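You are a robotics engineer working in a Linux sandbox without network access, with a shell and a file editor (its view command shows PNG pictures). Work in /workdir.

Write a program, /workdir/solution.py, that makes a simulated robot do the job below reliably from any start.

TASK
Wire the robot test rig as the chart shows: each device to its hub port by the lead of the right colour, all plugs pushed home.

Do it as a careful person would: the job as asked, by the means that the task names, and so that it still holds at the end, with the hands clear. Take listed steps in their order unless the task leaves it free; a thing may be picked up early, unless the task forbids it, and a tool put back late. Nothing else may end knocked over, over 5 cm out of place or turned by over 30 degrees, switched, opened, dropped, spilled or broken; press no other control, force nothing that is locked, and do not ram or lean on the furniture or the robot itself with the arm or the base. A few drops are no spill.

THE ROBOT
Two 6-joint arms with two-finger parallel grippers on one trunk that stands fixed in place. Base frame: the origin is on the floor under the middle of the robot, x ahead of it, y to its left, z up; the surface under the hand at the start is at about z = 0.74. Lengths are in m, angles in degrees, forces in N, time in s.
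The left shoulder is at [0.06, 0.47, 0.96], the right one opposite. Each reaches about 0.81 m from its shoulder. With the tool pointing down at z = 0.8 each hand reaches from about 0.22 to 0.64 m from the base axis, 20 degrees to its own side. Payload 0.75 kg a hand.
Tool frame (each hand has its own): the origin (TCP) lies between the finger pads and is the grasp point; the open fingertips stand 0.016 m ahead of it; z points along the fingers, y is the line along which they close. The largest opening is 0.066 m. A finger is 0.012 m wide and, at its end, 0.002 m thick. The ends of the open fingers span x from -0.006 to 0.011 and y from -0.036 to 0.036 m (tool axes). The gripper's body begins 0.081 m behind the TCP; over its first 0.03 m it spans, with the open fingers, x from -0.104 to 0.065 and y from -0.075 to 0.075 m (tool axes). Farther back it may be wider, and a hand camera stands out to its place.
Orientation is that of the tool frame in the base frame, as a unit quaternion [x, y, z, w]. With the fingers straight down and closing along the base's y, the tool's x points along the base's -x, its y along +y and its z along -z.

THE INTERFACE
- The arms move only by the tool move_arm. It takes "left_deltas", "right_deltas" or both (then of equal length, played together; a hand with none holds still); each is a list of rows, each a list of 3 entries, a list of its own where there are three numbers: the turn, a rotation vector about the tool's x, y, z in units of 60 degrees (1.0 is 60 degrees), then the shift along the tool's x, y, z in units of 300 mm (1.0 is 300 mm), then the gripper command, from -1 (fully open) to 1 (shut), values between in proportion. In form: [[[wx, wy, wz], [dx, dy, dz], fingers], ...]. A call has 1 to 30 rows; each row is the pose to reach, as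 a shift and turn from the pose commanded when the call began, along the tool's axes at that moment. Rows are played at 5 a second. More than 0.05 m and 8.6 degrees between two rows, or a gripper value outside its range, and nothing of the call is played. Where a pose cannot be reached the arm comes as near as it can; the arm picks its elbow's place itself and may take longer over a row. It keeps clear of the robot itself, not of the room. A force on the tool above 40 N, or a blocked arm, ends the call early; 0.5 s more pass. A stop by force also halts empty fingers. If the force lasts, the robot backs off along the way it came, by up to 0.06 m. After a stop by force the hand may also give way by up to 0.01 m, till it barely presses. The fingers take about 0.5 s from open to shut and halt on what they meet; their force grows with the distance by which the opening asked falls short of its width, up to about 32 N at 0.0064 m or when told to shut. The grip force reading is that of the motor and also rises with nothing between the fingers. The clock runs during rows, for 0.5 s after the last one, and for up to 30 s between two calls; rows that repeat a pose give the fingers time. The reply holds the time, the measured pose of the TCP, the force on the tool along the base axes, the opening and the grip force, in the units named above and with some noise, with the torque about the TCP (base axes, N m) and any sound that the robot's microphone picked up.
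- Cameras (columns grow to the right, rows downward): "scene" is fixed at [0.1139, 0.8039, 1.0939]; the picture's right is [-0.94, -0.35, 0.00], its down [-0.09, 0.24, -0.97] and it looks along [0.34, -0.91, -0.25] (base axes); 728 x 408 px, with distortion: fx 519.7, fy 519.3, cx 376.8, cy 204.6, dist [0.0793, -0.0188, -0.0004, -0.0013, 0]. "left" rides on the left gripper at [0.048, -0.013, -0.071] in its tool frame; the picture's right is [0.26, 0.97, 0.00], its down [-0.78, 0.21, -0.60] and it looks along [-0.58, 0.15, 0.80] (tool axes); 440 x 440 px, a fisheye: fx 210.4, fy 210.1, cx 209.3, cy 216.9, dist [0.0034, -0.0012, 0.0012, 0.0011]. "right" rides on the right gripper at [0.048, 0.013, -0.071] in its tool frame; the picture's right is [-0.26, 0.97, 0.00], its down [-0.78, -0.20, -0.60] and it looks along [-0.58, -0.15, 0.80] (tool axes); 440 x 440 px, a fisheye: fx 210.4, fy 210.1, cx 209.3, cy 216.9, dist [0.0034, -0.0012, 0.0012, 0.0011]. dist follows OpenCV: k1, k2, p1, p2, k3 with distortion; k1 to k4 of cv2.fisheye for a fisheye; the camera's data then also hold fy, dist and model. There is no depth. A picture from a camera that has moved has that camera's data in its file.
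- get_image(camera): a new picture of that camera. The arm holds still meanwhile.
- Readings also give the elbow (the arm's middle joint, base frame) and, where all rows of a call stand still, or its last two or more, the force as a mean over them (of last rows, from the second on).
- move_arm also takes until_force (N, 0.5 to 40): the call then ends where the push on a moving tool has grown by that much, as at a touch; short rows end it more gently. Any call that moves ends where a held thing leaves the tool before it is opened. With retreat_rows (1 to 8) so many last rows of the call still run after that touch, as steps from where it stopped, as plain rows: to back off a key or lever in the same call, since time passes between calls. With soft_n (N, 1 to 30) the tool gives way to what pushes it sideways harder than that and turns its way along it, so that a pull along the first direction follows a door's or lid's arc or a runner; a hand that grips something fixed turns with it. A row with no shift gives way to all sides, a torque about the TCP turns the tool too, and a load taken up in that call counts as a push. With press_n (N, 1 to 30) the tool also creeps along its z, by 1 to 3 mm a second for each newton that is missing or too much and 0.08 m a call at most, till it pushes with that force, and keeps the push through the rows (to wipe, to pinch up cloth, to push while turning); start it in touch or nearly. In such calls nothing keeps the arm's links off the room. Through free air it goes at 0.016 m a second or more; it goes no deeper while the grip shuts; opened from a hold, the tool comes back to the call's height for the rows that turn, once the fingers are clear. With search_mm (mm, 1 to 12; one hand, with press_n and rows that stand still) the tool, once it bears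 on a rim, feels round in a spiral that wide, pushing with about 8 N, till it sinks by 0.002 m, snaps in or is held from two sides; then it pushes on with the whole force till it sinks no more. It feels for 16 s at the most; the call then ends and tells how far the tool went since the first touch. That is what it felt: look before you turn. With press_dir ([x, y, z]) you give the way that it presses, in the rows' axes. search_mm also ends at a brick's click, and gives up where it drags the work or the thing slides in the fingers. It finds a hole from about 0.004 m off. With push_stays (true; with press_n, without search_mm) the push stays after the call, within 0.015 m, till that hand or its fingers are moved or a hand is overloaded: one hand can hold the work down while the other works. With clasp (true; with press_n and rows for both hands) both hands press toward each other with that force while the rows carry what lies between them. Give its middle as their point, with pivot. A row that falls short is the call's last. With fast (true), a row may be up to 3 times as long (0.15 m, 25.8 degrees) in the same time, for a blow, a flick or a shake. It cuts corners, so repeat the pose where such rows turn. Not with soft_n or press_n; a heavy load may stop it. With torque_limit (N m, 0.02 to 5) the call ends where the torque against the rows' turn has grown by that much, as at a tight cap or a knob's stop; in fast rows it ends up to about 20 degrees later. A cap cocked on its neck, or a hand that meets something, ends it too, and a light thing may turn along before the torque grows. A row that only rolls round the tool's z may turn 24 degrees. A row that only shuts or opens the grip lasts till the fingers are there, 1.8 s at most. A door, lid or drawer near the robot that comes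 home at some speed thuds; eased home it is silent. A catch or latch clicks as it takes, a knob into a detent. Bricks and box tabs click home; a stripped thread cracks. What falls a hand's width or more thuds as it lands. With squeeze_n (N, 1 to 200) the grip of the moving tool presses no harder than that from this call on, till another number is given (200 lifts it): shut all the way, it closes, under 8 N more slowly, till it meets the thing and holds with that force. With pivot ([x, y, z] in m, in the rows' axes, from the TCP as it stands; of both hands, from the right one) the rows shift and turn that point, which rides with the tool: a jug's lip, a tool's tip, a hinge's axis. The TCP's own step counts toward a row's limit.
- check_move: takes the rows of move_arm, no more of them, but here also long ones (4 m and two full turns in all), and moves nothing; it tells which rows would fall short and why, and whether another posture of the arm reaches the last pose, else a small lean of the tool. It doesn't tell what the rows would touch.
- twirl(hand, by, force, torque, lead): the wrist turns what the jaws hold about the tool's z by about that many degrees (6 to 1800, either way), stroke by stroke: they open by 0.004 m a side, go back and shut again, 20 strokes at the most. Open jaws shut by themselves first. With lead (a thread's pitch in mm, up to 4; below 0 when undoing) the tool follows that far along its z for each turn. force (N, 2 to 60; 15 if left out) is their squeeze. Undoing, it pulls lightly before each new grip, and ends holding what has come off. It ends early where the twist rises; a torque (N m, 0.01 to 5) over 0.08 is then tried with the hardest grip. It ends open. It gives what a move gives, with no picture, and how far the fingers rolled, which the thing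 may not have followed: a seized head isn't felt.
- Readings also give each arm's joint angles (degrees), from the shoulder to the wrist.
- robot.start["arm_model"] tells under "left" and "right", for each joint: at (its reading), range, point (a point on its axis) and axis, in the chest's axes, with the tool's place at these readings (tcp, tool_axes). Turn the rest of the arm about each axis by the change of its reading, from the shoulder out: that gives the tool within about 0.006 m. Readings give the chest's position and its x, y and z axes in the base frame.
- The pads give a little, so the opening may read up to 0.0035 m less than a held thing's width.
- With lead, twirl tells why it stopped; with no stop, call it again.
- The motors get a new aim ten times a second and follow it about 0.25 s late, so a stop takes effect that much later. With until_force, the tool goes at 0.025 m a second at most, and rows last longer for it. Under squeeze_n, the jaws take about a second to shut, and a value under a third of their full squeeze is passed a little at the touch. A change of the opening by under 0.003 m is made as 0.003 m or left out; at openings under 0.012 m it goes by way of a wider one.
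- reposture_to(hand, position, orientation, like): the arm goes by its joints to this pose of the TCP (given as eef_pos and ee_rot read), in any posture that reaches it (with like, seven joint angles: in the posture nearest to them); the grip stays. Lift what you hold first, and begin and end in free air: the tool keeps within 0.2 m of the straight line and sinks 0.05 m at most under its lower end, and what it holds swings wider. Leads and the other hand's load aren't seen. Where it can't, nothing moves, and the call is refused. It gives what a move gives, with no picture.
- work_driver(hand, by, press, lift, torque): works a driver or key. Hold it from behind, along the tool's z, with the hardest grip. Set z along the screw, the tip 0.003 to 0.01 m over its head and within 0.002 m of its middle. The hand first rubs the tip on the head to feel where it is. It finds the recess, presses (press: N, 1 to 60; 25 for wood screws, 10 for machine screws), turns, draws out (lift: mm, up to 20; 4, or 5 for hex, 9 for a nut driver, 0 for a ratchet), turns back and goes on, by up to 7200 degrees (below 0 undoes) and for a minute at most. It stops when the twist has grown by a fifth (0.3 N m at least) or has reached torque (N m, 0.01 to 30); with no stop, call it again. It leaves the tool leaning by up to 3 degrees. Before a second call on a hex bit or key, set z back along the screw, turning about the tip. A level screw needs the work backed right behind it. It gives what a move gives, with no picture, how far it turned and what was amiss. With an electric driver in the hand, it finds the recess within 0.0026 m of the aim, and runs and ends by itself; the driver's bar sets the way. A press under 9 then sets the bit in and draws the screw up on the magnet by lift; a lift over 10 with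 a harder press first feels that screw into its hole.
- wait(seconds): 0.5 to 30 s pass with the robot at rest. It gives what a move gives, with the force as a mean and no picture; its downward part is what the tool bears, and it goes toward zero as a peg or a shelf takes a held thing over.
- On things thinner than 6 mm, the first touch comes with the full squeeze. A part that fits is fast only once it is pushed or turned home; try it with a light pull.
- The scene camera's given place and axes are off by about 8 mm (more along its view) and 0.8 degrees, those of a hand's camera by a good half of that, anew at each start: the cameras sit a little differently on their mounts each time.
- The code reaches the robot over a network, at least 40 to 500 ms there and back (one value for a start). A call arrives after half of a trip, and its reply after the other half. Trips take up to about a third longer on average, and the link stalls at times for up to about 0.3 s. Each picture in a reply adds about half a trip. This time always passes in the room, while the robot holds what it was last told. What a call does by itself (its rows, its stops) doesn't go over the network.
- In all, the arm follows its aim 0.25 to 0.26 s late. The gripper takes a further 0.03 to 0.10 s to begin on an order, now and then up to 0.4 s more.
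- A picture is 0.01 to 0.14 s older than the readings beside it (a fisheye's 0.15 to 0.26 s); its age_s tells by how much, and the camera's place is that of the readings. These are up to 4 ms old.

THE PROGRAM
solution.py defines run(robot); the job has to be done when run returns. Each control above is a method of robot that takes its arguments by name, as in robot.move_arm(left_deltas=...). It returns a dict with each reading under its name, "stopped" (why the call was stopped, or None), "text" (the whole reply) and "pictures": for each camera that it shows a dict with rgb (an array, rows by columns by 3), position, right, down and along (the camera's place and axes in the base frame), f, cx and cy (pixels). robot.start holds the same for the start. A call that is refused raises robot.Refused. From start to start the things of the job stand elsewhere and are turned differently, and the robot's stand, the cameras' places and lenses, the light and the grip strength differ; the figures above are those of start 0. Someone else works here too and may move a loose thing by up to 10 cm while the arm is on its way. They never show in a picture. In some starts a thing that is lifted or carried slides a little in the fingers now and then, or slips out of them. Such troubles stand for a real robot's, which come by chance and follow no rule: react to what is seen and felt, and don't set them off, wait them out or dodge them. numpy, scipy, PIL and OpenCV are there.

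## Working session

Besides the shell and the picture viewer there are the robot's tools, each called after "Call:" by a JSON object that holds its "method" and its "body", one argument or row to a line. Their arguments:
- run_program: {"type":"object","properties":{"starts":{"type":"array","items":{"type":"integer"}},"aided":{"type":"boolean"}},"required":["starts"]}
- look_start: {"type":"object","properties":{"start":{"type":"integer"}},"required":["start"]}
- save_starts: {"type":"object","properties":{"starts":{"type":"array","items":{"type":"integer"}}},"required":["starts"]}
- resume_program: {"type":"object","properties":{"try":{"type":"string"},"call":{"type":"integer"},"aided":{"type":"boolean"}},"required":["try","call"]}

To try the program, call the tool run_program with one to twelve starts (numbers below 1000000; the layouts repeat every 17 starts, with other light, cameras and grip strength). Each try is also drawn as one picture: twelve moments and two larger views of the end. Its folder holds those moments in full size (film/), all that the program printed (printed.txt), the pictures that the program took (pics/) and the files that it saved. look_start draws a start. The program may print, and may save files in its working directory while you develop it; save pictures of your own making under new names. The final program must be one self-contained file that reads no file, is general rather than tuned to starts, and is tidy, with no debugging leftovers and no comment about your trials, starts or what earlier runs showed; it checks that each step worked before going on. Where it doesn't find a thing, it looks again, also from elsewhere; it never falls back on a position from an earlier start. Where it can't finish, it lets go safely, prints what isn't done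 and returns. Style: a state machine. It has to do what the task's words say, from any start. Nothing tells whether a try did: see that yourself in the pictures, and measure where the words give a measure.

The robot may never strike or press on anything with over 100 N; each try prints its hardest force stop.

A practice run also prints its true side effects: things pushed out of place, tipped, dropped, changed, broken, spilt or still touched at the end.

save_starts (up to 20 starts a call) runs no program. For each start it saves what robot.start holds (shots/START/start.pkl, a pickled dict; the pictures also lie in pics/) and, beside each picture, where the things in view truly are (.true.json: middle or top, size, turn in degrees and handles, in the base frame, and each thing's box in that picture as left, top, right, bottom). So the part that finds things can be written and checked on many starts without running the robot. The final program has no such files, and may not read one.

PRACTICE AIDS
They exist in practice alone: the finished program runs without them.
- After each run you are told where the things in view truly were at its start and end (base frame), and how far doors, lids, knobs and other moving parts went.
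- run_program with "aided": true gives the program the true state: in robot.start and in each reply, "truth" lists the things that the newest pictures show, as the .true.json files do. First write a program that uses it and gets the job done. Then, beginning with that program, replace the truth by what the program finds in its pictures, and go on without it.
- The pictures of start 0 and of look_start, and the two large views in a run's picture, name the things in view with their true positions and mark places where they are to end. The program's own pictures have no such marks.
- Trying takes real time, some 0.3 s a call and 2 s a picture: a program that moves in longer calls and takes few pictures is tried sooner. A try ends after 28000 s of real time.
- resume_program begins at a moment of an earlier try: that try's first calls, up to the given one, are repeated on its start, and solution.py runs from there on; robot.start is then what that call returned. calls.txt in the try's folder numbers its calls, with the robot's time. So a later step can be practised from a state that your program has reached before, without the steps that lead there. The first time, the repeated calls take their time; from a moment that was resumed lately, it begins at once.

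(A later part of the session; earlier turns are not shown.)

```bash
cd /workdir/dev; cat parts/a_geometry.py; cat devjob.py replay.py st.sh show.py
```

```text
"""Wire the test rig as its chart shows, with the hand cameras guiding both arms.

Poses are 4x4 matrices, lengths metres. The rig frame has its origin on the table under the middle
of the hub's front face, x into the rig, y to the left and z up. A plug's frame has its origin in
the middle of the plug's body and x towards its tip.
"""
import collections
import itertools
from dataclasses import dataclass

import cv2
import numpy as np
from scipy.spatial.transform import Rotation

MM = 1e-3
DEG = np.pi / 180
TABLE_Z = 0.74
SIDES = {"left": 1, "right": -1}


# ---------------------------------------------------------------------------------- geometry

def pose(position=(0, 0, 0), turn=(0, 0, 0)):
    """The pose with that position and rotation vector."""
    out = np.eye(4)
    out[:3, :3] = cv2.Rodrigues(np.asarray(turn, float))[0]
    out[:3, 3] = position
    return out


def from_six(six):
    return pose(six[:3], six[3:])


def to_six(frame):
    return np.r_[frame[:3, 3], Rotation.from_matrix(frame[:3, :3]).as_rotvec()]


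def inv(frame):
    out = np.eye(4)
    out[:3, :3] = frame[:3, :3].T
    out[:3, 3] = -out[:3, :3] @ frame[:3, 3]
    return out


def apply(frame, points):
    return np.asarray(points, float) @ frame[:3, :3].T + frame[:3, 3]


def turn_about(point, turn):
    out = pose(turn=turn)
    out[:3, 3] = point - out[:3, :3] @ point
    return out


def shifted(frame, shift):
    return pose(shift) @ frame


def distance(first, second):
    return np.linalg.norm(first[:3, 3] - second[:3, 3])


def heading(frame):
    return np.arctan2(frame[1, 0], frame[0, 0])


def wrap(angle):
    return (angle + np.pi) % (2 * np.pi) - np.pi


def unit(vectors):
    return vectors / (np.linalg.norm(vectors, axis=-1, keepdims=True) + 1e-12)


def ramp(value, zero, one):
    return np.clip((value - zero) / (one - zero), 0, 1)


def spread(shift, turn):
    """The covariance of a pose with these standard deviations."""
    return np.diag(np.r_[np.broadcast_to(shift, 3), np.broadcast_to(turn, 3)] ** 2)


def first_hit(boxes, origin, rays):
    """For each ray: the distance to the nearest box (low and high corner), its index and the face's axis."""
    with np.errstate(divide="ignore", invalid="ignore"):
        low, high = (boxes[:, None, :3] - origin) / rays, (boxes[:, None, 3:] - origin) / rays
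    enter = np.minimum(low, high)
    near, far = enter.max(-1), np.maximum(low, high).min(-1)
    near = np.where((near < far) & (near > 0), near, np.inf)
    box, ray = near.argmin(0), np.arange(len(rays))
    return near[box, ray], box, enter[box, ray].argmax(-1)


# ---------------------------------------------------------------------------------- pictures

TABLE_RGB = np.array([150.0, 178.0, 148.0])


def tint(rgb):
    """Colours in a space where hue counts fully and brightness less."""
    log = np.log(np.asarray(rgb, np.float32) + 12)
    return log - 0.6 * log.mean(-1, keepdims=True)


def sample(image, pixels, mode=cv2.INTER_LINEAR):
    """The image's values at an array of (column, row) places."""
    shape = pixels.shape[:-1] + image.shape[2:]
    if pixels.size == 0:
        return np.zeros(shape, image.dtype)
    flat = pixels.reshape(-1, 2).astype(np.float32)
    grid = np.pad(flat, ((0, -len(flat) % 512), (0, 0))).reshape(-1, 512, 2)
    return cv2.remap(image, grid, None, mode).reshape(grid.size // 2, -1)[:len(flat)].reshape(shape)


class Picture:
    """A colour-balanced picture with its lens and the camera pose that the robot read."""

    def __init__(self, data):
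        self.focal = np.array([data["f"], data.get("fy", data["f"])])
        self.centre = np.array([data["cx"], data["cy"]])
        self.dist = np.r_[data.get("dist", []), np.zeros(5)]
        self.fisheye = data.get("model") == "fisheye"
        axes = np.array([data["right"], data["down"], data["along"]]).T
        self.read = pose(data["position"], Rotation.from_matrix(axes).as_rotvec())
        self.pose = self.read
        self.rgb = self.balanced(np.asarray(data["rgb"], np.float32))
        self.smooth = cv2.blur(self.rgb, (3, 3))
        self.clear = np.full(self.rgb.shape[:2], 2, np.uint8)

    @staticmethod
    def balanced(rgb):
        """Scales the channels so that the table, the commonest pale green, gets its usual colour, in its glare too."""
        colours = cv2.blur(rgb, (3, 3))[::3, ::3].reshape(-1, 3)
        colours = colours[(colours[:, 1] > 70) & (colours[:, 1] < 250)]
        hue = np.log((colours[:, [0, 2]] + 1) / (colours[:, 1:2] + 1))
        likely = (hue.mean(1) < -0.09) & (hue.min(1) > -0.5) & (hue[:, 0] < -0.03)
        if likely.sum() < 100:
            return rgb
        table = colours[likely & (np.linalg.norm(hue - np.median(hue[likely], axis=0), axis=1) < 0.08)]
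        if len(table) < 50:
            return rgb
        table = table[table[:, 1] >= np.percentile(table[:, 1], 40)]
        relative = rgb / np.median(table, axis=0)
        even = np.abs(rgb - cv2.medianBlur(rgb.astype(np.uint8), 41)).max(-1) < 20
        glare = even & (rgb[..., 1] > 245) & (rgb[..., 2] > 160)
        relative[glare] = relative[glare].max(-1, keepdims=True)
        return (relative * TABLE_RGB).astype(np.float32)

    def pixels(self, points):
        """Where points in the camera's frame show."""
        k = self.dist
        if self.fisheye:
            radius = np.hypot(points[..., 0], points[..., 1]) + 1e-12
            angle = np.arctan2(radius, points[..., 2])
            flat = points[..., :2] * (angle * np.polyval([k[3], k[2], k[1], k[0], 1], angle ** 2) / radius)[..., None]
        else:
            flat = np.clip(points[..., :2] / np.maximum(points[..., 2:], 1e-3), -1.2, 1.2)
            flat = flat * np.polyval([k[4], k[1], k[0], 1], (flat ** 2).sum(-1, keepdims=True))
        return flat * self.focal + self.centre

    def rays(self, pixels):
        """The fisheye's lines of sight through these pixels, in its frame."""
        flat, k = (pixels - self.centre) / self.focal, self.dist
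        angle = bent = np.linalg.norm(flat, axis=-1, keepdims=True) + 1e-12
        for _ in range(3):
            angle = bent / np.polyval([k[3], k[2], k[1], k[0], 1], angle ** 2)
        return np.concatenate([flat * np.sin(angle) / bent, np.cos(angle)], axis=-1)

    def project(self, points, frame):
        """Where points show whose frame stands at `frame` as seen from the camera."""
        return self.pixels(apply(frame, points))

    def shows(self, pixels, margin=True):
        """Whether pixels are in view: well clear of the hand, or without margin just clear of it."""
        return sample(self.clear, pixels, cv2.INTER_NEAREST) > int(margin)

    def overlooks(self, places):
        """Whether the camera looks down on places on the table steeply enough to judge them."""
        offsets = self.pose[:3, 3] - places
        return np.linalg.norm(offsets, axis=-1) < 1.6 * offsets[..., 2] + 0.04

    def normals(self, points, along, frame):
        """The pixels of points on edges, and the edges' normals in the picture."""
        pixels = self.project(points, frame)
        return pixels, unit(self.project(points + 1e-4 * along, frame) - pixels)[:, ::-1] * [1, -1]

    def find_edges(self, pixels, normals, reach, rate):
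        """Seeks a step along each normal. `rate` tells how well the colours before and after it fit.

        Returns the places found and whether there was one.
        """
        offsets = np.arange(-reach - 2.5, reach + 2.51, 0.5)
        lines = pixels[:, None] + offsets[:, None] * normals[:, None]
        aside = normals[:, None, ::-1] * [1, -1]
        profile = sum(sample(self.rgb, lines + step * aside) for step in (-1, 0, 1)) / 3
        slope = np.linalg.norm(profile[:, 7:-3] - profile[:, 3:-7], axis=-1)
        peak = np.zeros(slope.shape, bool)
        peak[:, 1:-1] = (slope[:, 1:-1] >= slope[:, :-2]) & (slope[:, 1:-1] > slope[:, 2:]) & (slope[:, 1:-1] > 7)
        offsets = offsets[5:-5]
        score = peak * rate(profile[:, :-10], profile[:, 10:]) * np.minimum(slope / 30, 1)
        score = score * np.exp(-0.5 * (offsets / reach) ** 2)
        row, best = np.arange(len(pixels)), np.clip(score.argmax(1), 1, len(offsets) - 2)
        before, top, after = (slope[row, best + step] for step in (-1, 0, 1))
        offset = offsets[best] + 0.25 * (before - after) / np.minimum(before - 2 * top + after, -1e-6)
        return pixels + offset[:, None] * normals, score[row, best] > 0.025


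class Fit:
    """The pose of a model as seen from a camera, fitted to the picture from a guess of known covariance.

    `measure(frame, reach)` gives model points, the pixels and normals found for them, and a group
    number for each: the points of one group share a bias, so together they count little more than one.
    """

    def __init__(self, picture, guess, covariance, measure, reaches):
        prior, self.frame = np.linalg.inv(covariance), guess
        for reach in reaches:
            self.points, self.pixels, normals, self.groups = measure(self.frame, reach)
            _, group, size = np.unique(self.groups, return_inverse=True, return_counts=True)
            trust = 1 / (0.3 ** 2 + 0.15 ** 2 * size[group])

            def misses(frame):
                return ((picture.project(self.points, frame) - self.pixels) * normals).sum(1)

            for scale in (reach / 2, reach / 3, reach / 4, reach / 4):
                miss = misses(self.frame)
                slopes = np.stack([(misses(self.frame @ from_six(step)) - miss) / 1e-6
                                   for step in 1e-6 * np.eye(6)], axis=1)
                weighed = slopes.T * trust / (1 + (miss / scale) ** 2) ** 2
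                self.information = weighed @ slopes
                pull = weighed @ miss + prior @ to_six(inv(guess) @ self.frame)
                self.frame = self.frame @ from_six(-np.linalg.solve(self.information + prior, pull))
            self.misses = misses(self.frame)
        self.pull = weighed @ self.misses
        self.agreeing = np.abs(self.misses) < 0.8
        self.covariance = np.linalg.inv(self.information + prior)
"""debug wrapper: logs states, moves and pictures to states.txt / log.pkl"""
import sol, time, pickle, traceback
from sol import *
from devlog import *
np.set_printoptions(precision=1,suppress=True,linewidth=200)
MOVES=[]; LINES=[]; JOB=[]; VERBOSE=[]
def say(*a): LINES.append(' '.join(str(x) for x in a))
_play=Arm.play
def play(s,commands,hold=0,**o):
    q0=s.angles; c0=s.command; r=_play(s,commands,hold,**o); J=JOB[0] if JOB else None
    MOVES.append(dict(side=s.side,state=J and J.state,q0=q0,q=s.angles,c0=c0,cmd=commands[-1],read=s.read,pose=s.pose,n=len(commands),hold=hold,force=s.force,torque=np.array(s.reply[s.side+'_torque']),way=s.way.copy(),lag=s.lag,width=s.width,call=J and J.robot.n,t=s.reply['t']))
    if r or s.reply.get('heard'): say('    !',J.robot.n,r and r[:70],s.reply.get('heard'),s.force)
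    if J and J.state in VERBOSE: say('      z',round((s.pose[2,3]-(J.flat(J.target)@J.plan.grip)[2,3])*1000,1),s.force,round(s.width*1000,1),s.reply[s.side+'_gripper_force'])
    if J and J.held is not None and J.state in('push','retake'): say('      tip',J.tip()*1000,s.force,round(s.width*1000,1))
    return r
Arm.play=play
_move=Arm.move
def move(s,*T,**o):
    r=_move(s,*T,**o); MOVES[-1]['target']=T[-1]; e=(s.pose[:3,3]-T[-1][:3,3])*1000
    if np.linalg.norm(e)>10: say('      off',e,np.degrees(s.angles).round())
    return r
Arm.move=move
_room=PlugModel.room
def room(s,*a):
    r=_room(s,*a)
    if JOB and JOB[0].state=='grasp': say('      room',r*1000,'covered',s.covered(a[0],a[1]))
    return r
PlugModel.room=room
def where(T): return '%s %.0f'%(T[:2,3]*1000,np.degrees(heading(T)))
class Dev(Job):
    state=''
    def step(s,state):
        JOB[:]=[s]; s.state=state.__name__; n=s.robot.n; p=len(s.robot.pics); s.counts[s.state]+=1
        nxt=super().step(state); x=''
        if s.state=='choose' and nxt==s.approach: x='%s -> %s lane %.0f at %s'%(s.plug.colour,s.socket,s.lane*1000,where(s.target))
        if s.state=='approach' and s.plan: x='%s pitch %.0f roll %.0f cost %.0f at %s sock %s'%(s.plan.arm.side,np.degrees(np.arcsin(s.plan.grip[0,2])),np.degrees(s.plan.roll),np.degrees(s.plan.cost),where(s.target),s.socket)
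        if s.state=='enter': x=str(s.tip()*1000)
        if s.state in('grasp','tug'): x='width %.1f'%(s.arm.width*1000)
        if s.state=='set_down': x='at '+where(s.arm.pose@s.held)
        if s.state=='search': x=s.plug.colour
        if s.state=='inspect': x='%s doubted %s'%(sorted(s.filled),s.doubted)
        if s.state=='survey': x=str(s.rig[:3,3]*1000)+str({c:[where(f.pose) for f in v] for c,v in s.loose.items()})
        say('%s [c%d-%d p%d-%d] %s'%(s.state,n,s.robot.n,p,len(s.robot.pics)-1,x))
        return nxt
    def look(s,*a,**k):
        p=super().look(*a,**k); s.robot.note(pose=p.pose,hand=s.arm.hand,tag=s.state,rig=s.rig,width=s.arm.width,filled=set(s.filled),colour=s.plug and s.plug.colour,target=s.target,socket=s.socket,held=s.held,rigfit=p.rig and int(p.rig.agreeing.sum()),found=getattr(p,'found',None))
        if not p.rig and s.state in('carry','enter','survey','inspect'): say('    no rig fit',len(s.robot.pics)-1)
        return p
    def check_hold(s,p,*a,**k):
        h=s.held; r=super().check_hold(p,*a,**k); s.robot.note(plug=s.arm.hand@s.held)
        say('    hold',r,f6(to_six(s.plan.grip@h)),'->',f6(to_six(s.plan.grip@s.held)),round(s.arm.width*1000,1),[(t['tilt'],) for t in s.robot.pics[-1]['truth'] or [] if t['name']==s.plug.colour+' plug' and np.linalg.norm(t['centre']-(s.arm.pose@s.held)[:3,3])<.02]); return r
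def run(robot,cls=Dev):
    robot=Rec(robot); t=time.time(); j=cls(robot); j.counts=collections.Counter()
    try: j.run()
    except Exception: say(traceback.format_exc()); print(traceback.format_exc()[-600:])
    finally:
        print('filled',len(j.filled),'real %.0f s'%(time.time()-t),'t',robot.last['t'],{k:v for k,v in j.counts.items() if k in('grasp','tug','set_down','search','inspect','retake','enter','push','straighten')},'pops',sum('pop' in l for l in LINES))
        open('states.txt','w').write('\n'.join(LINES)+'\n'); robot.save(moves=MOVES)
from sol import *
from lg import *
from devlog import f6
class Fake:
    def __init__(s,start): s.start=start
def setup(L):
    model=RigModel(); cal=Calibration(model.search([Picture(p) for p in L['start']['pictures'].values()]))
    arms={s:Arm(Fake(L['start']),s,cal) for s in SIDES}
    return model,cal,arms
def pic(l,A):
    r=dict(l['read']); A.take(r); p=Picture(l['pic']); p.angles=A.angles; A.read=p.read@inv(A.mount)
    if 'hand' in l: A.hand=l['hand']
    p.pose=A.calibration.camera(A,p.angles,p.read); Fingers.mask(p,A.hand,A.width); return p
COL=['red','yellow','white','orange','blue','black']
def truth_plugs(tr):
    out=[]
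    for t in tr or []:
        if t['name'].endswith('plug') and 'yaw' in t:
            h=np.radians(t['yaw']+90); c=t['name'].split()[0]; d=np.array([np.cos(h),np.sin(h),0])
            out.append((c,np.array(t['centre'])+(-0.001 if c in('white','orange') else 0.001)*d,h))
    return out
def crop(p,m,frame,fit=None,half=40,z=4):
    c=p.project(np.zeros(3),frame); M=np.array([[z,0,-(c[0]-half)*z],[0,z,-(c[1]-half)*z]])
    im=cv2.warpAffine(p.rgb.clip(0,255).astype(np.uint8),M,(2*half*z,2*half*z),flags=cv2.INTER_CUBIC)
    for q in p.project(m.outline(frame)[0],frame): cv2.circle(im,tuple(int(round(v)) for v in M@[*q,1]),1,(255,0,255),-1)
    if fit is not None:
        for q in fit.pixels: cv2.circle(im,tuple(int(round(v)) for v in M@[*q,1]),1,(0,255,255),-1)
    return im
def logged(l):
    p=Picture(l['pic']); p.pose=l['pose']; Fingers.mask(p,l['hand'],l['width']); return p
# brief state log: sh st.sh 018_start23
grep -v '^      tip' /workdir/runs/$1/states.txt | grep -v 'hold True\|room \[20. 20.\] covered False\|^withdraw\|^carry\|^release\|^grasp.*width 1[23]' | cut -c1-105
import sys
from replay import *
def show(run,sel=None,tags=None,half=70,z=3,cols=4,out='a.png',full=False):
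    L=load(run); ims=[];lab=[]
    for i,l in enumerate(L['log']):
        if sel is not None and i not in sel: continue
        if tags and l.get('tag') not in tags: continue
        p=Picture(l['pic'])
        if full: im=p.rgb.clip(0,255).astype(np.uint8)
        elif 'plug' in l: im=crop(p,PlugModel(l['colour']),l['plug'],None,half,z)
        else:
            c=p.project(np.array([0,0,.012]),l['hand']); M=np.array([[z,0,-(c[0]-half)*z],[0,z,-(c[1]-half)*z]])
            im=cv2.warpAffine(p.rgb.clip(0,255).astype(np.uint8),M,(2*half*z,2*half*z),flags=cv2.INTER_CUBIC)
        ims.append(im); lab.append('%d %s'%(i,l.get('tag','')))
    grid(ims,out,cols=cols,labels=lab)
if __name__=='__main__': exec('show(%s)'%sys.argv[1])
```

```bash
cd /workdir/dev; cat parts/b_rig.py parts/c_arm.py
```

```text
# ---------------------------------------------------------------------------------- the rig

SOCKET_Z = 38 * MM
DEVICE_Y = np.array([335, 255, 175, -175, -255, -335]) * MM
PORT_Y = np.array([100, 60, 20, -20, -60, -100]) * MM
SOCKET_Y = np.r_[DEVICE_Y, PORT_Y]
SOCKET_RADIUS = np.array([3, 3, 2, 2, 3, 3] * 2) * MM


class RigModel:
    """The board, the hub and the six devices as coloured boxes, with what stands on top of them."""

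    BOXES = np.array([[0, -385 * MM, 0.3 * MM, 81 * MM, 385 * MM, 12.2 * MM],
                      [0, -124 * MM, 12.2 * MM, 62 * MM, 124 * MM, 70 * MM]]
                     + [[0, y - 31 * MM, 12.2 * MM, 62 * MM, y + 31 * MM, 64 * MM] for y in DEVICE_Y])
    COLOURS = np.array([(185, 135, 90), (105, 103, 112), (70, 170, 90), (150, 147, 160), (75, 130, 230),
                        (245, 215, 70), (150, 147, 160), (130, 80, 190)], float)
    SHADES = np.array([(0.45, 0.5, 0.4), (0.42, 0.42, 0.4), (1, 1, 1)])
    TOPPINGS = np.array([[dx * MM, y - dy * MM, 64 * MM, (62 - dx) * MM, y + dy * MM, (64 + height) * MM]
                         for y, (dx, dy, height) in zip(DEVICE_Y, [(3, 28, 18), (14, 17, 45), (12, 25, 26),
                                                                   (14, 17, 25), (14, 17, 45), (16, 21, 28)])])
    TABLE, UNKNOWN = 3 * len(BOXES), -1

    def __init__(self):
        self.palette = tint(np.vstack([(self.COLOURS[:, None] * self.SHADES).reshape(-1, 3), TABLE_RGB, TABLE_RGB]))
        points, along, groups = [], [], []
        for group, (box, axis, corner) in enumerate(itertools.product(self.BOXES, range(3), range(4))):
            first, second = (axis + 1) % 3, (axis + 2) % 3
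            for place in np.arange(box[axis] + 2.5 * MM, box[axis + 3] - 2 * MM, 3 * MM):
                point = np.zeros(3)
                point[[axis, first, second]] = place, box[first + 3 * (corner % 2)], box[second + 3 * (corner // 2)]
                points.append(point)
                along.append(np.eye(3)[axis])
                groups.append(group * 100 + int((place - box[axis]) / 0.07))
        self.points, self.along, self.groups = np.array(points), np.array(along), np.array(groups)

    def surfaces(self, picture, frame, pixels):
        """Which surface each pixel should show, and how far away a box is met."""
        camera = inv(frame)
        rays = picture.rays(pixels) @ camera[:3, :3].T
        length, box, axis = first_hit(np.vstack([self.BOXES, self.TOPPINGS]), camera[:3, 3], rays)
        ground = camera[:3, 3] + rays * (camera[2, 3] / np.maximum(-rays[:, 2:], 1e-6))
        table = (ground[:, 0] < 0.09) | ((np.abs(ground[:, 1]) > 0.21) & (ground[:, 0] < 0.25))
        return np.where(np.isinf(length), np.where(table, self.TABLE, self.UNKNOWN),
                        np.where(box < len(self.BOXES), 3 * box + axis, self.UNKNOWN)), length

    def search(self, pictures):
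        """The place on the table where the rig's colours best match the pictures."""
        points, colours = [], []
        for index, box in enumerate(self.BOXES[1:], 1):
            for y in np.arange(box[1] + 8 * MM, box[4], 15 * MM):
                points += [(0, y, 24 * MM), (0, y, 44 * MM), (8 * MM, y, box[5]), (-15 * MM, y, 0)]
                colours += [3 * index, 3 * index, 3 * index + 2, self.TABLE]
        points, colours = np.array(points), self.palette[colours]
        shifts = np.array(list(itertools.product(np.arange(0.38, 0.72, 0.008), np.arange(-0.24, 0.24, 0.008), [TABLE_Z])))
        tints = [tint(cv2.GaussianBlur(picture.rgb, (0, 0), 2)) for picture in pictures]
        best = (0, None)
        for yaw in np.arange(-15, 16, 3) * DEG:
            world = apply(pose(turn=(0, 0, yaw)), points) + shifts[:, None]
            score = sum(np.exp(-((sample(image, picture.project(world, inv(picture.pose))) - colours) ** 2).sum(-1) / 0.1)
                        for picture, image in zip(pictures, tints)).mean(1)
            best = max(best, (score.max(), pose(shifts[score.argmax()], (0, 0, yaw))), key=lambda found: found[0])
        return best[1]

    def turn_onto(self, picture, frame):
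        """Turns the camera till the rig's colours fall where the picture has them."""
        rows, columns = picture.clear.shape
        grid = np.stack(np.meshgrid(np.arange(0.0, columns, 5), np.arange(0.0, rows, 5)), axis=-1)
        surface = self.surfaces(picture, frame, grid.reshape(-1, 2))[0].reshape(grid.shape[:2])
        on_rig = (surface != self.UNKNOWN) & (surface != self.TABLE)
        used = (cv2.dilate(on_rig.astype(np.uint8), np.ones((7, 7))) > 0) & (surface != self.UNKNOWN)
        rays, colours = picture.rays(grid[used]), self.palette[surface[used]]
        image = tint(cv2.GaussianBlur(picture.rgb, (0, 0), 1.5))

        def match(turn):
            pixels = picture.project(rays, pose(turn=turn))
            alike = np.exp(-((sample(image, pixels) - colours) ** 2).sum(-1) / 0.06)
            return np.where(picture.shows(pixels), alike, 0.3).sum()

        best = np.zeros(3)
        for step, count in ((2.4 * DEG, 5), (0.8 * DEG, 3)):
            turns = best + step * np.array(list(itertools.product(range(-count, count + 1), repeat=3)))
            best = max(turns, key=match)
        return pose(turn=best) @ frame

    def edges(self, picture, frame, reach):
        """The visible edges between surfaces of different colour, and where the picture has them."""
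        used = np.flatnonzero(picture.shows(picture.project(self.points, frame)))
        pixels, normals = picture.normals(self.points[used], self.along[used], frame)
        (before, gap_before), (after, gap_after), (well_before, _), (well_after, _) = (
            self.surfaces(picture, frame, pixels + offset * normals) for offset in (-0.05, 0.05, -3.5, 3.5))
        length = np.linalg.norm(apply(frame, self.points[used]), axis=1)
        good = ((before == well_before) & (after == well_after) & (before != self.UNKNOWN) & (after != self.UNKNOWN)
                & (np.minimum(np.abs(gap_before - length), np.abs(gap_after - length)) < MM)
                & (np.linalg.norm(self.palette[after] - self.palette[before], axis=1) > 0.15))
        used, pixels, normals = used[good], pixels[good], normals[good]
        expect_before, expect_after = self.palette[before[good], None], self.palette[after[good], None]

        def rate(rgb_before, rgb_after):
            seen_before, seen_after = tint(rgb_before), tint(rgb_after)
            step = seen_after - seen_before
            agree = (step * unit(expect_after - expect_before)).sum(-1) / (np.linalg.norm(step, axis=-1) + 0.03)
            off = np.linalg.norm(seen_before - expect_before, axis=-1) + np.linalg.norm(seen_after - expect_after, axis=-1)
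            return (agree > 0.5) * agree * np.exp(-off / 0.6)

        found, seen = picture.find_edges(pixels, normals, reach, rate)
        return self.points[used][seen], found[seen], normals[seen], self.groups[used][seen]

    @staticmethod
    def hole(picture, frame, socket, reach):
        """The pixel of an empty socket's middle, or None where it doesn't show clearly."""
        middle, step = np.array([0, SOCKET_Y[socket], SOCKET_Z]), 0.2 * MM
        eye = inv(frame)[:3, 3] - middle
        grain = np.linalg.norm(eye) / picture.focal[0]
        if grain > 0.9 * MM or -eye[0] < 0.3 * np.linalg.norm(eye):
            return None
        half, slack = int((SOCKET_RADIUS[socket] + 1.6 * MM) / step), int(reach * grain / step) + 2
        across = np.arange(-half - slack, half + slack + 1) * step
        pixels = picture.project(middle + np.stack(np.meshgrid([0], across, across, indexing="ij"), -1)[0], frame)
        if picture.shows(pixels[slack:-slack, slack:-slack]).mean() < 0.97:
            return None
        radius = np.hypot(*np.meshgrid(across[slack:-slack], across[slack:-slack])) - SOCKET_RADIUS[socket]
        template = np.select([radius < 0, radius < 0.9 * MM], [0.0, 1.0], 0.55 if socket >= len(DEVICE_Y) else 0.9)
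        template = cv2.GaussianBlur(template.astype(np.float32), (0, 0), grain / step)
        grey = np.log(sample(picture.rgb, pixels, cv2.INTER_CUBIC).max(-1).clip(0) + 20)
        match = cv2.matchTemplate(grey, template, cv2.TM_CCOEFF_NORMED)
        row, column = np.unravel_index(match.argmax(), match.shape)
        if match.max() < 0.6 or min(row, column) == 0 or max(row, column) == 2 * slack:
            return None
        return pixels[row + half, column + half]

    def locate(self, picture, guess, covariance, empty):
        """Fits the rig's pose, as seen from the camera, to its edges and to the `empty` sockets, or gives None."""
        def measure(frame, reach):
            found = [self.edges(picture, frame, reach)]
            for socket in empty if reach <= 3 else ():
                pixel = self.hole(picture, frame, socket, reach + 1)
                if pixel is not None:
                    found.append(([[0, SOCKET_Y[socket], SOCKET_Z]] * 16, [pixel] * 16, np.tile(np.eye(2), (8, 1)),
                                  -1 - 4 * socket - np.arange(16) % 4))
            return [np.concatenate(column) for column in zip(*found)]

        def agreeing(fit):
            return fit.agreeing.sum() * (fit.agreeing.sum() > max(30, 0.85 * len(fit.agreeing)))

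        fits = [Fit(picture, guess, covariance, measure, (8, 5, 3, 2))]
        if np.trace(covariance[3:, 3:]) > (1.2 * DEG) ** 2 or not agreeing(fits[0]):
            fits.append(Fit(picture, self.turn_onto(picture, guess), covariance, measure, (12, 9, 7, 5, 3, 2)))
        best = max(fits, key=agreeing)
        return best if agreeing(best) else None


# ---------------------------------------------------------------------------------- the arms

JOINTS = [0, 1, 3, 4, 5, 6]
FULL_OPENING = 66 * MM


class Chain:
    """An arm's joints as the robot describes them."""

    def __init__(self, start, side):
        model, chest = start["arm_model"][side], np.array(start["chest position"])
        self.at = np.radians(model["at"])[JOINTS]
        self.range = np.radians(model["range"])[JOINTS]
        self.points = np.array(model["point"])[JOINTS] + chest
        self.axes = unit(np.array(model["axis"])[JOINTS])
        self.tool = pose(model["tcp"] + chest, Rotation.from_matrix(np.array(model["tool_axes"]).T).as_rotvec())

    def forward(self, angles):
        """The tool's pose, and a point on each joint's axis with its direction."""
        frame, points, axes = np.eye(4), [], []
        for point, axis, turn in zip(self.points, self.axes, angles - self.at):
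            points.append(apply(frame, point))
            axes.append(frame[:3, :3] @ axis)
            frame = frame @ turn_about(point, axis * turn)
        return frame @ self.tool, np.array(points), np.array(axes)

    def solve(self, target, angles):
        """The angles next to those given that reach the target, and whether they do."""
        for _ in range(25):
            tool, points, axes = self.forward(angles)
            miss = np.r_[target[:3, 3] - tool[:3, 3], cv2.Rodrigues(target[:3, :3] @ tool[:3, :3].T)[0].ravel()]
            if np.abs(miss).max() < 2e-5:
                return angles, True
            slopes = np.vstack([np.cross(axes, tool[:3, 3] - points).T, axes.T])
            step = np.linalg.solve(slopes.T @ slopes + 1e-5 * np.eye(6), slopes.T @ miss)
            angles = angles + step / max(1, np.abs(step).max() / 0.3)
        return angles, False

    def ease(self, angles):
        """How far the joints are from their limits, from a stretched elbow and from a straight wrist."""
        return min((angles - self.range[:, 0]).min(), (self.range[:, 1] - angles).min(), angles[2] - 25 * DEG, angles[4] - 4 * DEG)

    def nudge(self, angles, by):
        """How the tool moves, in the base frame, when the joints turn on by so much."""
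        return self.forward(angles + by)[0] @ inv(self.forward(angles)[0])

    def levers(self, angles):
        """The lever of the hand's weight about each joint."""
        tool, points, axes = self.forward(angles)
        return (np.cross(apply(tool, [0, 0, -0.11]) - points, [0, 0, -1]) * axes).sum(1)


class Fingers:
    """The fingers' shape in the hand's frame, y counted outward from the pad."""

    EDGES = np.array([[(6.3, 0.1, 16), (0, 0.1, 16)], [(-3.4, 0.5, 12), (-22.5, 5.8, -40)],
                      [(8.4, 3.4, 13), (15.9, 20.1, -25)]]) * MM
    COUNTS = (6, 24, 20)
    SOLIDS = [np.array(solid) * MM for solid in (
        [(7.8, 0, 16), (-2, 0, 16), (7.8, 2.2, 16), (-28, 7, -54), (18, 6, -38), (18, 27, -38), (18, 6, -60)],
        [(-28, 7, -54), (-22, 7, -74), (18, 6, -38), (18, 28, -38), (26, 7, -45), (26, 30, -45), (27, 7, -56),
         (27, 30, -56), (17, 7, -74), (17, 31, -74)])]
    FRONT = np.array([(-2, 2.2, 16), (-22, 27, -38), (-28, 30, -54), (-22, 31, -74)]) * MM
    BLOCKS = [((-104, 65), (-75, 75), (-81, -111)), ((30, 70), (-32, 32), (-62, -95))]

    @staticmethod
    def placed(points, opening, sign):
        return (points + [0, opening / 2, 0]) * [1, sign, 1]

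    @classmethod
    def hull(cls, opening):
        """Points all over the fingers, the gripper's body and the camera."""
        solids = [cls.placed(solid, opening, sign) for solid in (*cls.SOLIDS, cls.FRONT) for sign in (1, -1)]
        solids += [np.array(list(itertools.product(*sides))) * MM for sides in cls.BLOCKS]
        return np.vstack([np.linspace(*pair, 9) for solid in solids for pair in itertools.combinations(solid, 2)])

    @classmethod
    def outline(cls, opening):
        """Points on the fingers' outline, its direction, a point further inside for each, and their edge's number."""
        rows = []
        for sign, (edge, ((first, last), count)) in itertools.product((1, -1), enumerate(zip(cls.EDGES, cls.COUNTS))):
            for point in np.linspace(first, last, count):
                inner = np.array([2 * MM, 1.5 * MM + (16 * MM - point[2]) / 4, point[2] - MM])
                rows.append((cls.placed(point, opening, sign), unit(last - first) * [1, sign, 1],
                             cls.placed(inner, opening, sign), 2 * edge + (sign > 0)))
        return [np.array(column) for column in zip(*rows)]

    @classmethod
    def locate(cls, views, guess):
        """Fits the hand's pose as seen from its camera to pictures, each given with its opening."""
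        outlines = [cls.outline(opening) for _, opening in views]

        def outward(picture, outline, frame):
            pixels, normals = picture.normals(outline[0], outline[1], frame)
            return pixels, normals * np.sign(((pixels - picture.project(outline[2], frame)) * normals).sum(1))[:, None]

        def contrast(frame):
            total = 0
            for (picture, _), outline in zip(views, outlines):
                pixels, normals = outward(picture, outline, frame)
                inside, outside = (sample(picture.rgb, pixels + offset * normals)[:, 1] for offset in (-3.5, 3.5))
                total += (np.clip((outside - inside) / 50, 0, 1) * (inside < 80)).sum()
            return total

        def measure(frame, reach):
            found = []
            for number, ((picture, _), outline) in enumerate(zip(views, outlines)):
                pixels, normals = outward(picture, outline, frame)
                pixels, seen = picture.find_edges(pixels, normals, reach, lambda inside, outside: (
                    (inside.max(-1) < 85) * np.clip((outside[..., 1] - inside[..., 1] - 25) / 50, 0, 1)))
                found.append((outline[0][seen], pixels[seen], normals[seen], outline[3][seen] + 10 * number))
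            return [np.concatenate(column) for column in zip(*found)]

        across = np.arange(-9, 10, 1.5) * MM
        guess = max((shifted(guess, shift) for shift in itertools.product(across, across, across[::2] * 1.5)), key=contrast)
        return Fit(views[0][0], guess, spread(5 * MM, 0.4 * DEG), measure, (6, 4, 3, 2))

    @classmethod
    def mask(cls, picture, hand, opening):
        """Marks in the picture what the fingers, the gripper's body and the lens's rim hide."""
        rows, columns = picture.clear.shape
        grid = np.stack(np.meshgrid(np.arange(columns, dtype=float), np.arange(rows, dtype=float)), axis=-1)
        hidden = (np.linalg.norm(grid - picture.centre, axis=-1) > 1.08 * picture.focal[0]).astype(np.uint8)
        hidden[picture.rays(grid) @ hand[:3, 2] < 0.03] = 1
        for sign, solid in itertools.product((1, -1), cls.SOLIDS):
            corners = apply(hand, cls.placed(solid, opening, sign))
            flat = corners @ hand[:3, :3] @ np.array([[0.6, 0, -0.8], [0, 1, 0], [0.8, 0, 0.6]])
            ring = corners[cv2.convexHull((flat[:, :2] / np.abs(flat[:, 2:])).astype(np.float32), returnPoints=False).ravel()]
            border = np.linspace(ring, np.roll(ring, -1, axis=0), 6, axis=1).reshape(-1, 3)
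            cv2.fillPoly(hidden, [picture.pixels(border).round().astype(np.int32)], 1)
        picture.clear = 2 - hidden - cv2.dilate(hidden, cv2.getStructuringElement(cv2.MORPH_ELLIPSE, (9, 9)))


class Calibration:
    """Where the rig stands and how the arms' readings err, estimated from the views of the rig.

    The values are the rig's x, y, z and yaw, then for each arm its joints' offsets, their sag under
    the hand's weight, and the error of the camera's mount. Each view also has some play of its own.
    """

    ARM = np.r_[np.array([1.5, 2, 2, 3, 3, 3]) * DEG, np.array([0.01, 3, 3, 4, 3, 0.01]) * DEG,
                2.5 * MM, 2.5 * MM, 4.5 * MM, [0.4 * DEG] * 3]
    PRIOR = np.diag(np.r_[25 * MM, 25 * MM, 2 * MM, 4 * DEG, ARM, ARM] ** -2.0)
    PLAY = spread(1.0 * MM, 0.2 * DEG)

    def __init__(self, rig):
        self.guess = np.r_[rig[:3, 3], heading(rig), np.zeros(2 * len(self.ARM))]
        self.values, self.information, self.views = self.guess.copy(), self.PRIOR, []

    def rig(self, values=None):
        values = self.values if values is None else values
        return pose(values[:3], (0, 0, values[3]))

    def camera(self, arm, angles, read, values=None):
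        """The true pose of an arm's camera that is read at `read`."""
        own = (self.values if values is None else values)[4:].reshape(2, -1)[int(arm.sign < 0)]
        return arm.chain.nudge(angles, own[:6] + own[6:12] * arm.chain.levers(angles)) @ read @ from_six(own[12:])

    def seen(self, arm, angles, read, values):
        """The rig's pose as the camera should see it."""
        return inv(self.camera(arm, angles, read, values)) @ self.rig(values)

    def observe(self, arm, picture, model, empty, learn=True):
        """Finds the rig in a picture, sets the picture's pose by it and learns from it. Returns the fit or None."""
        view = arm, picture.angles, picture.read
        frame = self.seen(*view, self.values)
        slopes = np.stack([to_six(inv(frame) @ self.seen(*view, self.values + step)) / 1e-6
                           for step in 1e-6 * np.eye(len(self.values))], axis=1)
        hand = inv(frame) @ arm.hand
        play = np.stack([to_six(hand @ from_six(step) @ inv(hand)) / 1e-6 for step in 1e-6 * np.eye(6)], axis=1)
        play = play @ self.PLAY @ play.T
        covariance = slopes @ np.linalg.solve(self.information, slopes.T) + 4 * play
        fit = model.locate(picture, frame, covariance, empty)
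        if fit and learn:
            self.views.append((view, fit.frame, fit.information, fit.pull, slopes, play))
            self.adjust()
        picture.pose = self.rig() @ inv(fit.frame if fit else frame)
        return fit

    def adjust(self):
        """Fits the values to all views, trusting those less that disagree with the rest."""
        for first in (True, False, False):
            information, pull = self.PRIOR, self.PRIOR @ (self.values - self.guess)
            for view, frame, own_information, own_pull, slopes, play in self.views:
                miss = to_six(inv(frame) @ self.seen(*view, self.values))
                soften = np.linalg.inv(np.eye(6) + own_information @ play)
                trust = 1 if first else min(1, 15 / max(miss @ soften @ own_information @ miss, 1))
                information = information + trust * slopes.T @ soften @ own_information @ slopes
                pull = pull + trust * slopes.T @ soften @ (own_information @ miss + own_pull)
            self.values, self.information = self.values - np.linalg.solve(information, pull), information


class Arm:
    """One arm, moved in terms of where its fingers truly are, with its joints' friction allowed for."""

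    SLACK = np.array([0.11, 0.0, 0.35, 0.08, 0.1, 0.08]) * DEG
    TURNING = np.array([0.04, 0.07, 0.15, 0.2, 0.2, 0.2]) * DEG
    MOST_LAG = np.r_[[10 * MM] * 3, [2 * DEG] * 3]
    COMPLIANCE = np.array([0.32, 0.16, 0.16, 0.65, 0.36, 3.0]) * DEG

    def __init__(self, robot, side, calibration):
        self.robot, self.side, self.sign, self.calibration = robot, side, SIDES[side], calibration
        self.chain = Chain(robot.start, side)
        self.take(robot.start)
        self.command = self.read
        self.mount = inv(self.read) @ Picture(robot.start["pictures"][side]).read
        self.hand = inv(self.mount)
        self.opening = self.width
        self.way, self.lag = np.ones(6), np.eye(4)
        self.pops = 0
        self.anchor = np.eye(4)
        self.park = hand_pose((0.3, self.sign * 0.42, 0.96))
        self.rest = self.chain.solve(hand_pose((0.36, self.sign * 0.25, 0.86)), self.angles)[0]

    def take(self, reply):
        """Keeps a reply's readings."""
        self.reply = reply
        self.read = pose(reply[self.side + "_eef_pos"], Rotation.from_quat(reply[self.side + "_ee_rot"]).as_rotvec())
        self.angles = self.chain.solve(self.read, np.radians(reply[self.side + "_joint angles"])[JOINTS])[0]
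        self.force = np.array(reply[self.side + "_contact_force"])
        self.width = reply[self.side + "_gripper_width"]

    def heard(self, sound):
        return sound in str(self.reply.get("heard"))

    def true_pose(self, angles, read):
        return self.anchor @ self.calibration.camera(self, angles, read @ self.mount) @ self.hand

    @property
    def pose(self):
        return self.true_pose(self.angles, self.read)

    def reading_for(self, target, angles):
        """The reading and joint angles at which the hand is truly at the target, and whether it gets there."""
        read, reached = target, False
        for _ in range(3):
            read = target @ inv(self.true_pose(angles, read)) @ read
            angles, reached = self.chain.solve(read, angles)
        return read, angles, reached

    def play(self, commands, hold=0, **options):
        """Plays commanded poses as rows. Returns why the robot stopped early, or None."""
        commands = list(commands) + [commands[-1]] * hold
        grip = float(np.clip(1 - 2 * self.opening / FULL_OPENING, -1, 1))
        for first in range(0, len(commands), 30):
            rows = [to_six(inv(self.command) @ command) for command in commands[first:first + 30]]
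            rows = [[(row[3:] / (60 * DEG)).tolist(), (row[:3] / 0.3).tolist(), grip] for row in rows]
            self.take(self.robot.move_arm(**{self.side + "_deltas": rows}, **options))
            self.command = commands[first + len(rows) - 1]
            self.pops += self.heard("pop")
            if self.reply["stopped"]:
                self.command = self.read
                return self.reply["stopped"]
        return None

    @staticmethod
    def between(start, end, step, angle=7 * DEG):
        """Poses from after `start` to `end`, at most `step` and `angle` apart."""
        turn = to_six(end @ inv(start))[3:]
        count = int(max(1, np.ceil(np.linalg.norm(end[:3, 3] - start[:3, 3]) / step), np.ceil(np.linalg.norm(turn) / angle)))
        out = [pose(turn=turn * part) @ start for part in np.arange(1, count + 1) / count]
        for frame, position in zip(out, np.linspace(start[:3, 3], end[:3, 3], count + 1)[1:]):
            frame[:3, 3] = position
        return out

    def friction(self, angles, way):
        """By how much each joint's aim has to lead it for it to move that way."""
        shoulder = 0.8 if way[1] > 0 else 0.2 - 2.9 * abs(self.chain.levers(angles)[1])
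        return way * self.SLACK + np.eye(6)[1] * shoulder * DEG

    def move(self, *targets, step=30 * MM, hold=1, force=None, point=(0, 0, 0)):
        """Moves the hand through the targets. Returns why the robot stopped early, or None.

        With `force`, the soft joints are wound up so that the hand presses with it at its `point`.
        """
        commands, last, angles = [], self.pose, self.angles
        furthest = angles
        for target in targets:
            for frame in self.between(last, target, step):
                read, angles, _ = self.reading_for(frame, angles)
                if force is None:
                    self.way = np.where((furthest - angles) * self.way > self.TURNING, -self.way, self.way)
                    furthest = np.where((angles - furthest) * self.way > 0, angles, furthest)
                lead = self.friction(angles, self.way)
                if force is not None:
                    _, points, axes = self.chain.forward(angles)
                    lead = lead + self.COMPLIANCE * (np.cross(axes, apply(read, point) - points) @ force)
                commands.append(self.chain.nudge(angles, lead) @ read @ self.lag)
            last = target
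        stopped = self.play(self.spaced(commands), hold)
        if force is None and not stopped:
            lag = to_six(inv(self.chain.nudge(self.angles, self.friction(self.angles, self.way)) @ self.read) @ self.command)
            self.lag = from_six(np.clip(lag, -self.MOST_LAG, self.MOST_LAG))
        return stopped

    def resume(self):
        """Takes up the command anew from where the hand is, after a row that the arm couldn't follow."""
        self.lag = np.eye(4)
        self.command = self.chain.nudge(self.angles, self.friction(self.angles, self.way)) @ self.read

    def within_reach(self, target):
        """The target, or the nearest pose towards the shoulder that the arm reaches with ease."""
        inward = unit((self.chain.points[0] - target[:3, 3]) * [1, 1, 0])
        for pull in np.arange(0, 0.3, 0.015):
            eased = turn_about(target[:3, 3] + pull * inward, np.cross([0, 0, 1], inward) * min(4 * pull, 15 * DEG)) @ shifted(target, pull * inward)
            if self.reach([eased], self.rest)[1] > 8 * DEG:
                return eased
        return self.park

    def reach(self, targets, angles):
        """The joint angles after going through the targets from `angles`, and the least ease on the way."""
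        last, least = self.chain.forward(angles)[0], np.inf
        for target in targets:
            read = target @ inv(self.true_pose(angles, last)) @ last
            for frame in self.between(last, read, 80 * MM, 25 * DEG):
                angles, reached = self.chain.solve(frame, angles)
                least = min(least, self.chain.ease(angles) if reached else -np.inf)
                if least < 0:
                    return angles, least
            last = read
        return angles, least

    def spaced(self, commands):
        """The commands with rows put in where two lie too far apart."""
        out = [self.command]
        for command in commands:
            change = to_six(inv(out[-1]) @ command)
            close = np.linalg.norm(change[:3]) < 48 * MM and np.linalg.norm(change[3:]) < 8.3 * DEG
            out += [command] if close else self.between(out[-1], command, 45 * MM)
        return out[1:]

    def grip(self, opening, hold=2, squeeze=200):
        self.opening = opening
        return self.play([self.command], hold, squeeze_n=squeeze)

    def look(self):
        """A picture from this hand, with the fingers masked and the pose that the calibration gives."""
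        reply = self.robot.get_image(camera=self.side)
        self.pops += "pop" in str(reply.get("heard"))
        picture = Picture(reply["pictures"][self.side])
        picture.angles = self.angles
        self.read = picture.read @ inv(self.mount)
        picture.pose = self.calibration.camera(self, picture.angles, picture.read)
        Fingers.mask(picture, self.hand, self.width)
        return picture


def hand_pose(position, yaw=0.0, pitch=0.0):
    """The hand pointing down, then pitched so that its fingers point ahead, then turned by yaw."""
    return pose(position, (0, 0, yaw)) @ pose(turn=(0, np.pi - pitch, 0))
```

```bash
cd /workdir/dev; for s in 56 58 59; do echo "== $s"; grep -n 'inject\|inspect\|retake\|!' /workdir/runs/033_start$s/states.txt | cut -c1-170; done; cat t_insp.py; cat lg.py
```

```text
== 56
54:    ! 171 None snap [-18.4  -1.2  -1.5]
70:    ! 203 None snap [-26.6   6.   -1.6]
84:    ! 229 None snap [-21.1  -6.7   0.6]
98:    ! 254 None snap [-18.5  -4.3   0.2]
101:   inject pull 5
102:    ! 256 None pop [ 5.2  2.1 -3.2]
107:inspect [c261-275 p57-62] [3, 5, 9, 11] doubted []
124:   inject partial 10 [ 5.5 -0.7 -0.3]
132:    ! 318 None pop [0.2 0.8 1. ]
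136:inspect [c323-337 p72-77] [3, 9, 10] doubted [(10, np.float64(0.0070074103702705975))]
145:    ! 346 None snap [-20.9  -7.9   1.9]
149:retake [c337-348 p78-78] 
177:   inject partial 4 [ 6.3 -0.4  0.2]
192:   inject partial 11 [ 5.1 -0.5 -0.3]
205:    ! 460 None snap [-12.3   0.4  -4.4]
220:    ! 487 None snap [-24.3   3.6   1.4]
234:    ! 513 None snap [-14.5   2.7  -2. ]
249:    ! 540 None snap [-14.8  -1.2  -5.7]
270:    ! 584 None snap [-13.7  -0.6  -3.5]
285:    ! 611 None snap [-25.3   4.    1.2]
288:   inject pull 7
289:    ! 613 None pop [ 6.  -4.3 -2.6]
294:inspect [c618-640 p121-129] [0, 2, 3, 4, 5, 6, 7, 8, 9, 10, 11] doubted [(4, np.float64(0.0050028743826342065))]
304:    ! 650 None snap [-21.   -3.5   0.5]
308:retake [c640-652 p130-130] 
320:   inject partial 1 [ 5.8 -0.2 -0. ]
324:inspect [c682-706 p136-146] [0, 1, 2, 3, 4, 5, 6, 7, 8, 9, 10, 11] doubted [(1, np.float64(0.006096113672332856))]
333:    ! 715 None snap [-15.3   0.3  -1.1]
337:retake [c706-717 p147-147] 
340:inspect [c722-742 p149-157] [0, 1, 2, 3, 4, 5, 6, 7, 8, 9, 10, 11] doubted []
== 58
69:    ! 207 None snap [-20.3   1.9  -2. ]
86:    ! 245 None snap [-13.7  -0.6  -2.6]
103:   inject partial 6 [5.3 1.1 0.9]
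115:    ! 297 None snap [-20.9   1.8   0.3]
128:    ! 322 None snap [-16.    4.6   1.4]
159:   inject partial 1 [ 4.8  0.2 -1.2]
171:    ! 421 None snap [-16.4  -1.2  -2.5]
189:    ! 464 None snap [-24.1  -2.8  -1.8]
203:    ! 491 None snap [-19.7  -3.8  -0.6]
217:    ! 518 None snap [-18.7  -1.   -1.6]
231:    ! 544 None snap [-19.9  -2.3   1. ]
245:    ! 569 None snap [-13.4  -1.   -3.3]
251:inspect [c575-592 p116-123] [0, 1, 2, 3, 4, 5, 6, 7, 8, 9, 10, 11] doubted []
== 59
68:    ! 203 None snap [-18.3   0.2  -2.9]
83:    ! 230 None snap [-24.6   4.7  -0.2]
97:    ! 256 None snap [-13.8  -1.2  -1.9]
112:    ! 282 None snap [-21.6  -1.4   0.1]
128:   inject partial 10 [ 5.9 -0.2  0.1]
147:    ! 348 None snap [-12.7   0.6  -1.6]
161:    ! 374 None snap [-12.    2.1  -2.8]
176:    ! 400 None snap [-21.8   3.1  -0.7]
190:    ! 426 None snap [-12.4   0.9  -3. ]
193:   inject pull 6
194:    ! 428 None pop [ 4.9 -2.7 -2.5]
199:inspect [c433-451 p82-89] [2, 3, 4, 5, 6, 8, 9, 10, 11] doubted []
209:    ! 470 None snap [-18.3   0.6   0.4]
226:   inject partial 7 [ 6.3 -1.1 -0. ]
242:    ! 530 None snap [-12.3   0.3  -2. ]
245:   inject pull 1
246:    ! 532 None pop [ 4.8 -2.6 -2.1]
251:inspect [c537-559 p106-115] [0, 2, 3, 4, 5, 7, 8, 9, 10, 11] doubted []
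288:    ! 643 None pop [ 1.8 -0.1  2. ]
294:inspect [c649-669 p132-140] [2, 3, 4, 5, 8, 9, 10, 11] doubted []
299:    ! 683 stopped in row 3 (left hand): the force on the tool passed its limit a None [ 0.1 -0.3  6.9]
323:    ! 737 None snap [-18.9   2.2  -3.5]
337:    ! 762 None snap [-21.6   1.7   1. ]
357:    ! 806 None snap [-18.3   0.2   2.2]
371:    ! 834 None snap [-12.1   0.3  -2. ]
377:inspect [c840-857 p172-179] [0, 1, 2, 3, 4, 5, 6, 7, 8, 9, 10, 11] doubted []
from replay import *
import glob,os,sys
np.set_printoptions(precision=1,suppress=True,linewidth=200)
WIR=list(WIRING); R=collections.defaultdict(list); ims=[];lab=[]
for d in sorted(glob.glob('/workdir/runs/0[1-9][0-9]_start*')):
    n,st=os.path.basename(d).split('_start'); n=int(n)
    if n<int(sys.argv[1]) or n==19 or not os.path.exists(d+'/log.pkl'): continue
    L=load('%d.%s'%(n,st))
    for i,l in enumerate(L['log']):
        if l.get('tag')!='inspect' or not l['rigfit']: continue
        p=logged(l)
        for k in l['filled']:
            m=PlugModel(WIR[k%6]); seat=inv(p.pose)@l['rig']@pose((-.013,SOCKET_Y[k],SOCKET_Z))
            if abs(inv(seat)[1,3])<.07 and p.shows(p.project(m.probes(seat)[0],seat)).all():
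                f=max(filter(None,[m.fit(p,seat@pose(turn=(r*DEG,0,0)),m.SEATED,(6,4,3,2)) for r in (0,22,45,68)]),key=lambda f:f.likeness+f.outlined,default=None)
                x=to_six(inv(seat)@f.frame)[0]*1000 if f else np.nan
                R[m.colour].append(x)
                if not abs(x)<1.5:
                    print(n,st,i,k,m.colour,round(x,1),f and f.agreeing.sum(),f and round(f.likeness,2),inv(seat)[:3,3]*1000)
                    ims.append(crop(p,m,f.frame if f else seat,f,30,5)); lab.append('%d.%s %d %.1f'%(n,st,i,x))
for c,v in R.items(): print(c,len(v),np.nanpercentile(v,[0,10,50,90,100]))
if ims: grid(ims[:15],'a.png',cols=5,labels=lab[:15])
import pickle, numpy as np, cv2
from PIL import Image, ImageDraw
def load(run): 
    import glob
    return pickle.load(open(glob.glob(f'/workdir/runs/{int(str(run).split(".")[0]):03d}_start{(str(run).split(".")+["*"])[1]}/log.pkl')[0],'rb'))
def grid(ims,out,cols=3,scale=1.0,labels=None,interp=cv2.INTER_CUBIC):
    ims=[cv2.resize(np.ascontiguousarray(i),None,fx=scale,fy=scale,interpolation=interp if scale>=1 else cv2.INTER_AREA) if scale!=1 else i.copy() for i in ims]
    w=max(i.shape[1] for i in ims);h=max(i.shape[0] for i in ims)
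    W=np.zeros((h*((len(ims)+cols-1)//cols),w*min(cols,len(ims)),3),np.uint8)
    for k,i in enumerate(ims):
        if i.ndim==2: i=np.dstack([i]*3)
        i=np.ascontiguousarray(i)
        if labels: cv2.putText(i,str(labels[k]),(2,12),0,0.4,(255,255,0),1)
        W[h*(k//cols):h*(k//cols)+i.shape[0],w*(k%cols):w*(k%cols)+i.shape[1]]=i
    Image.fromarray(W).save('/workdir/v/'+out)
```

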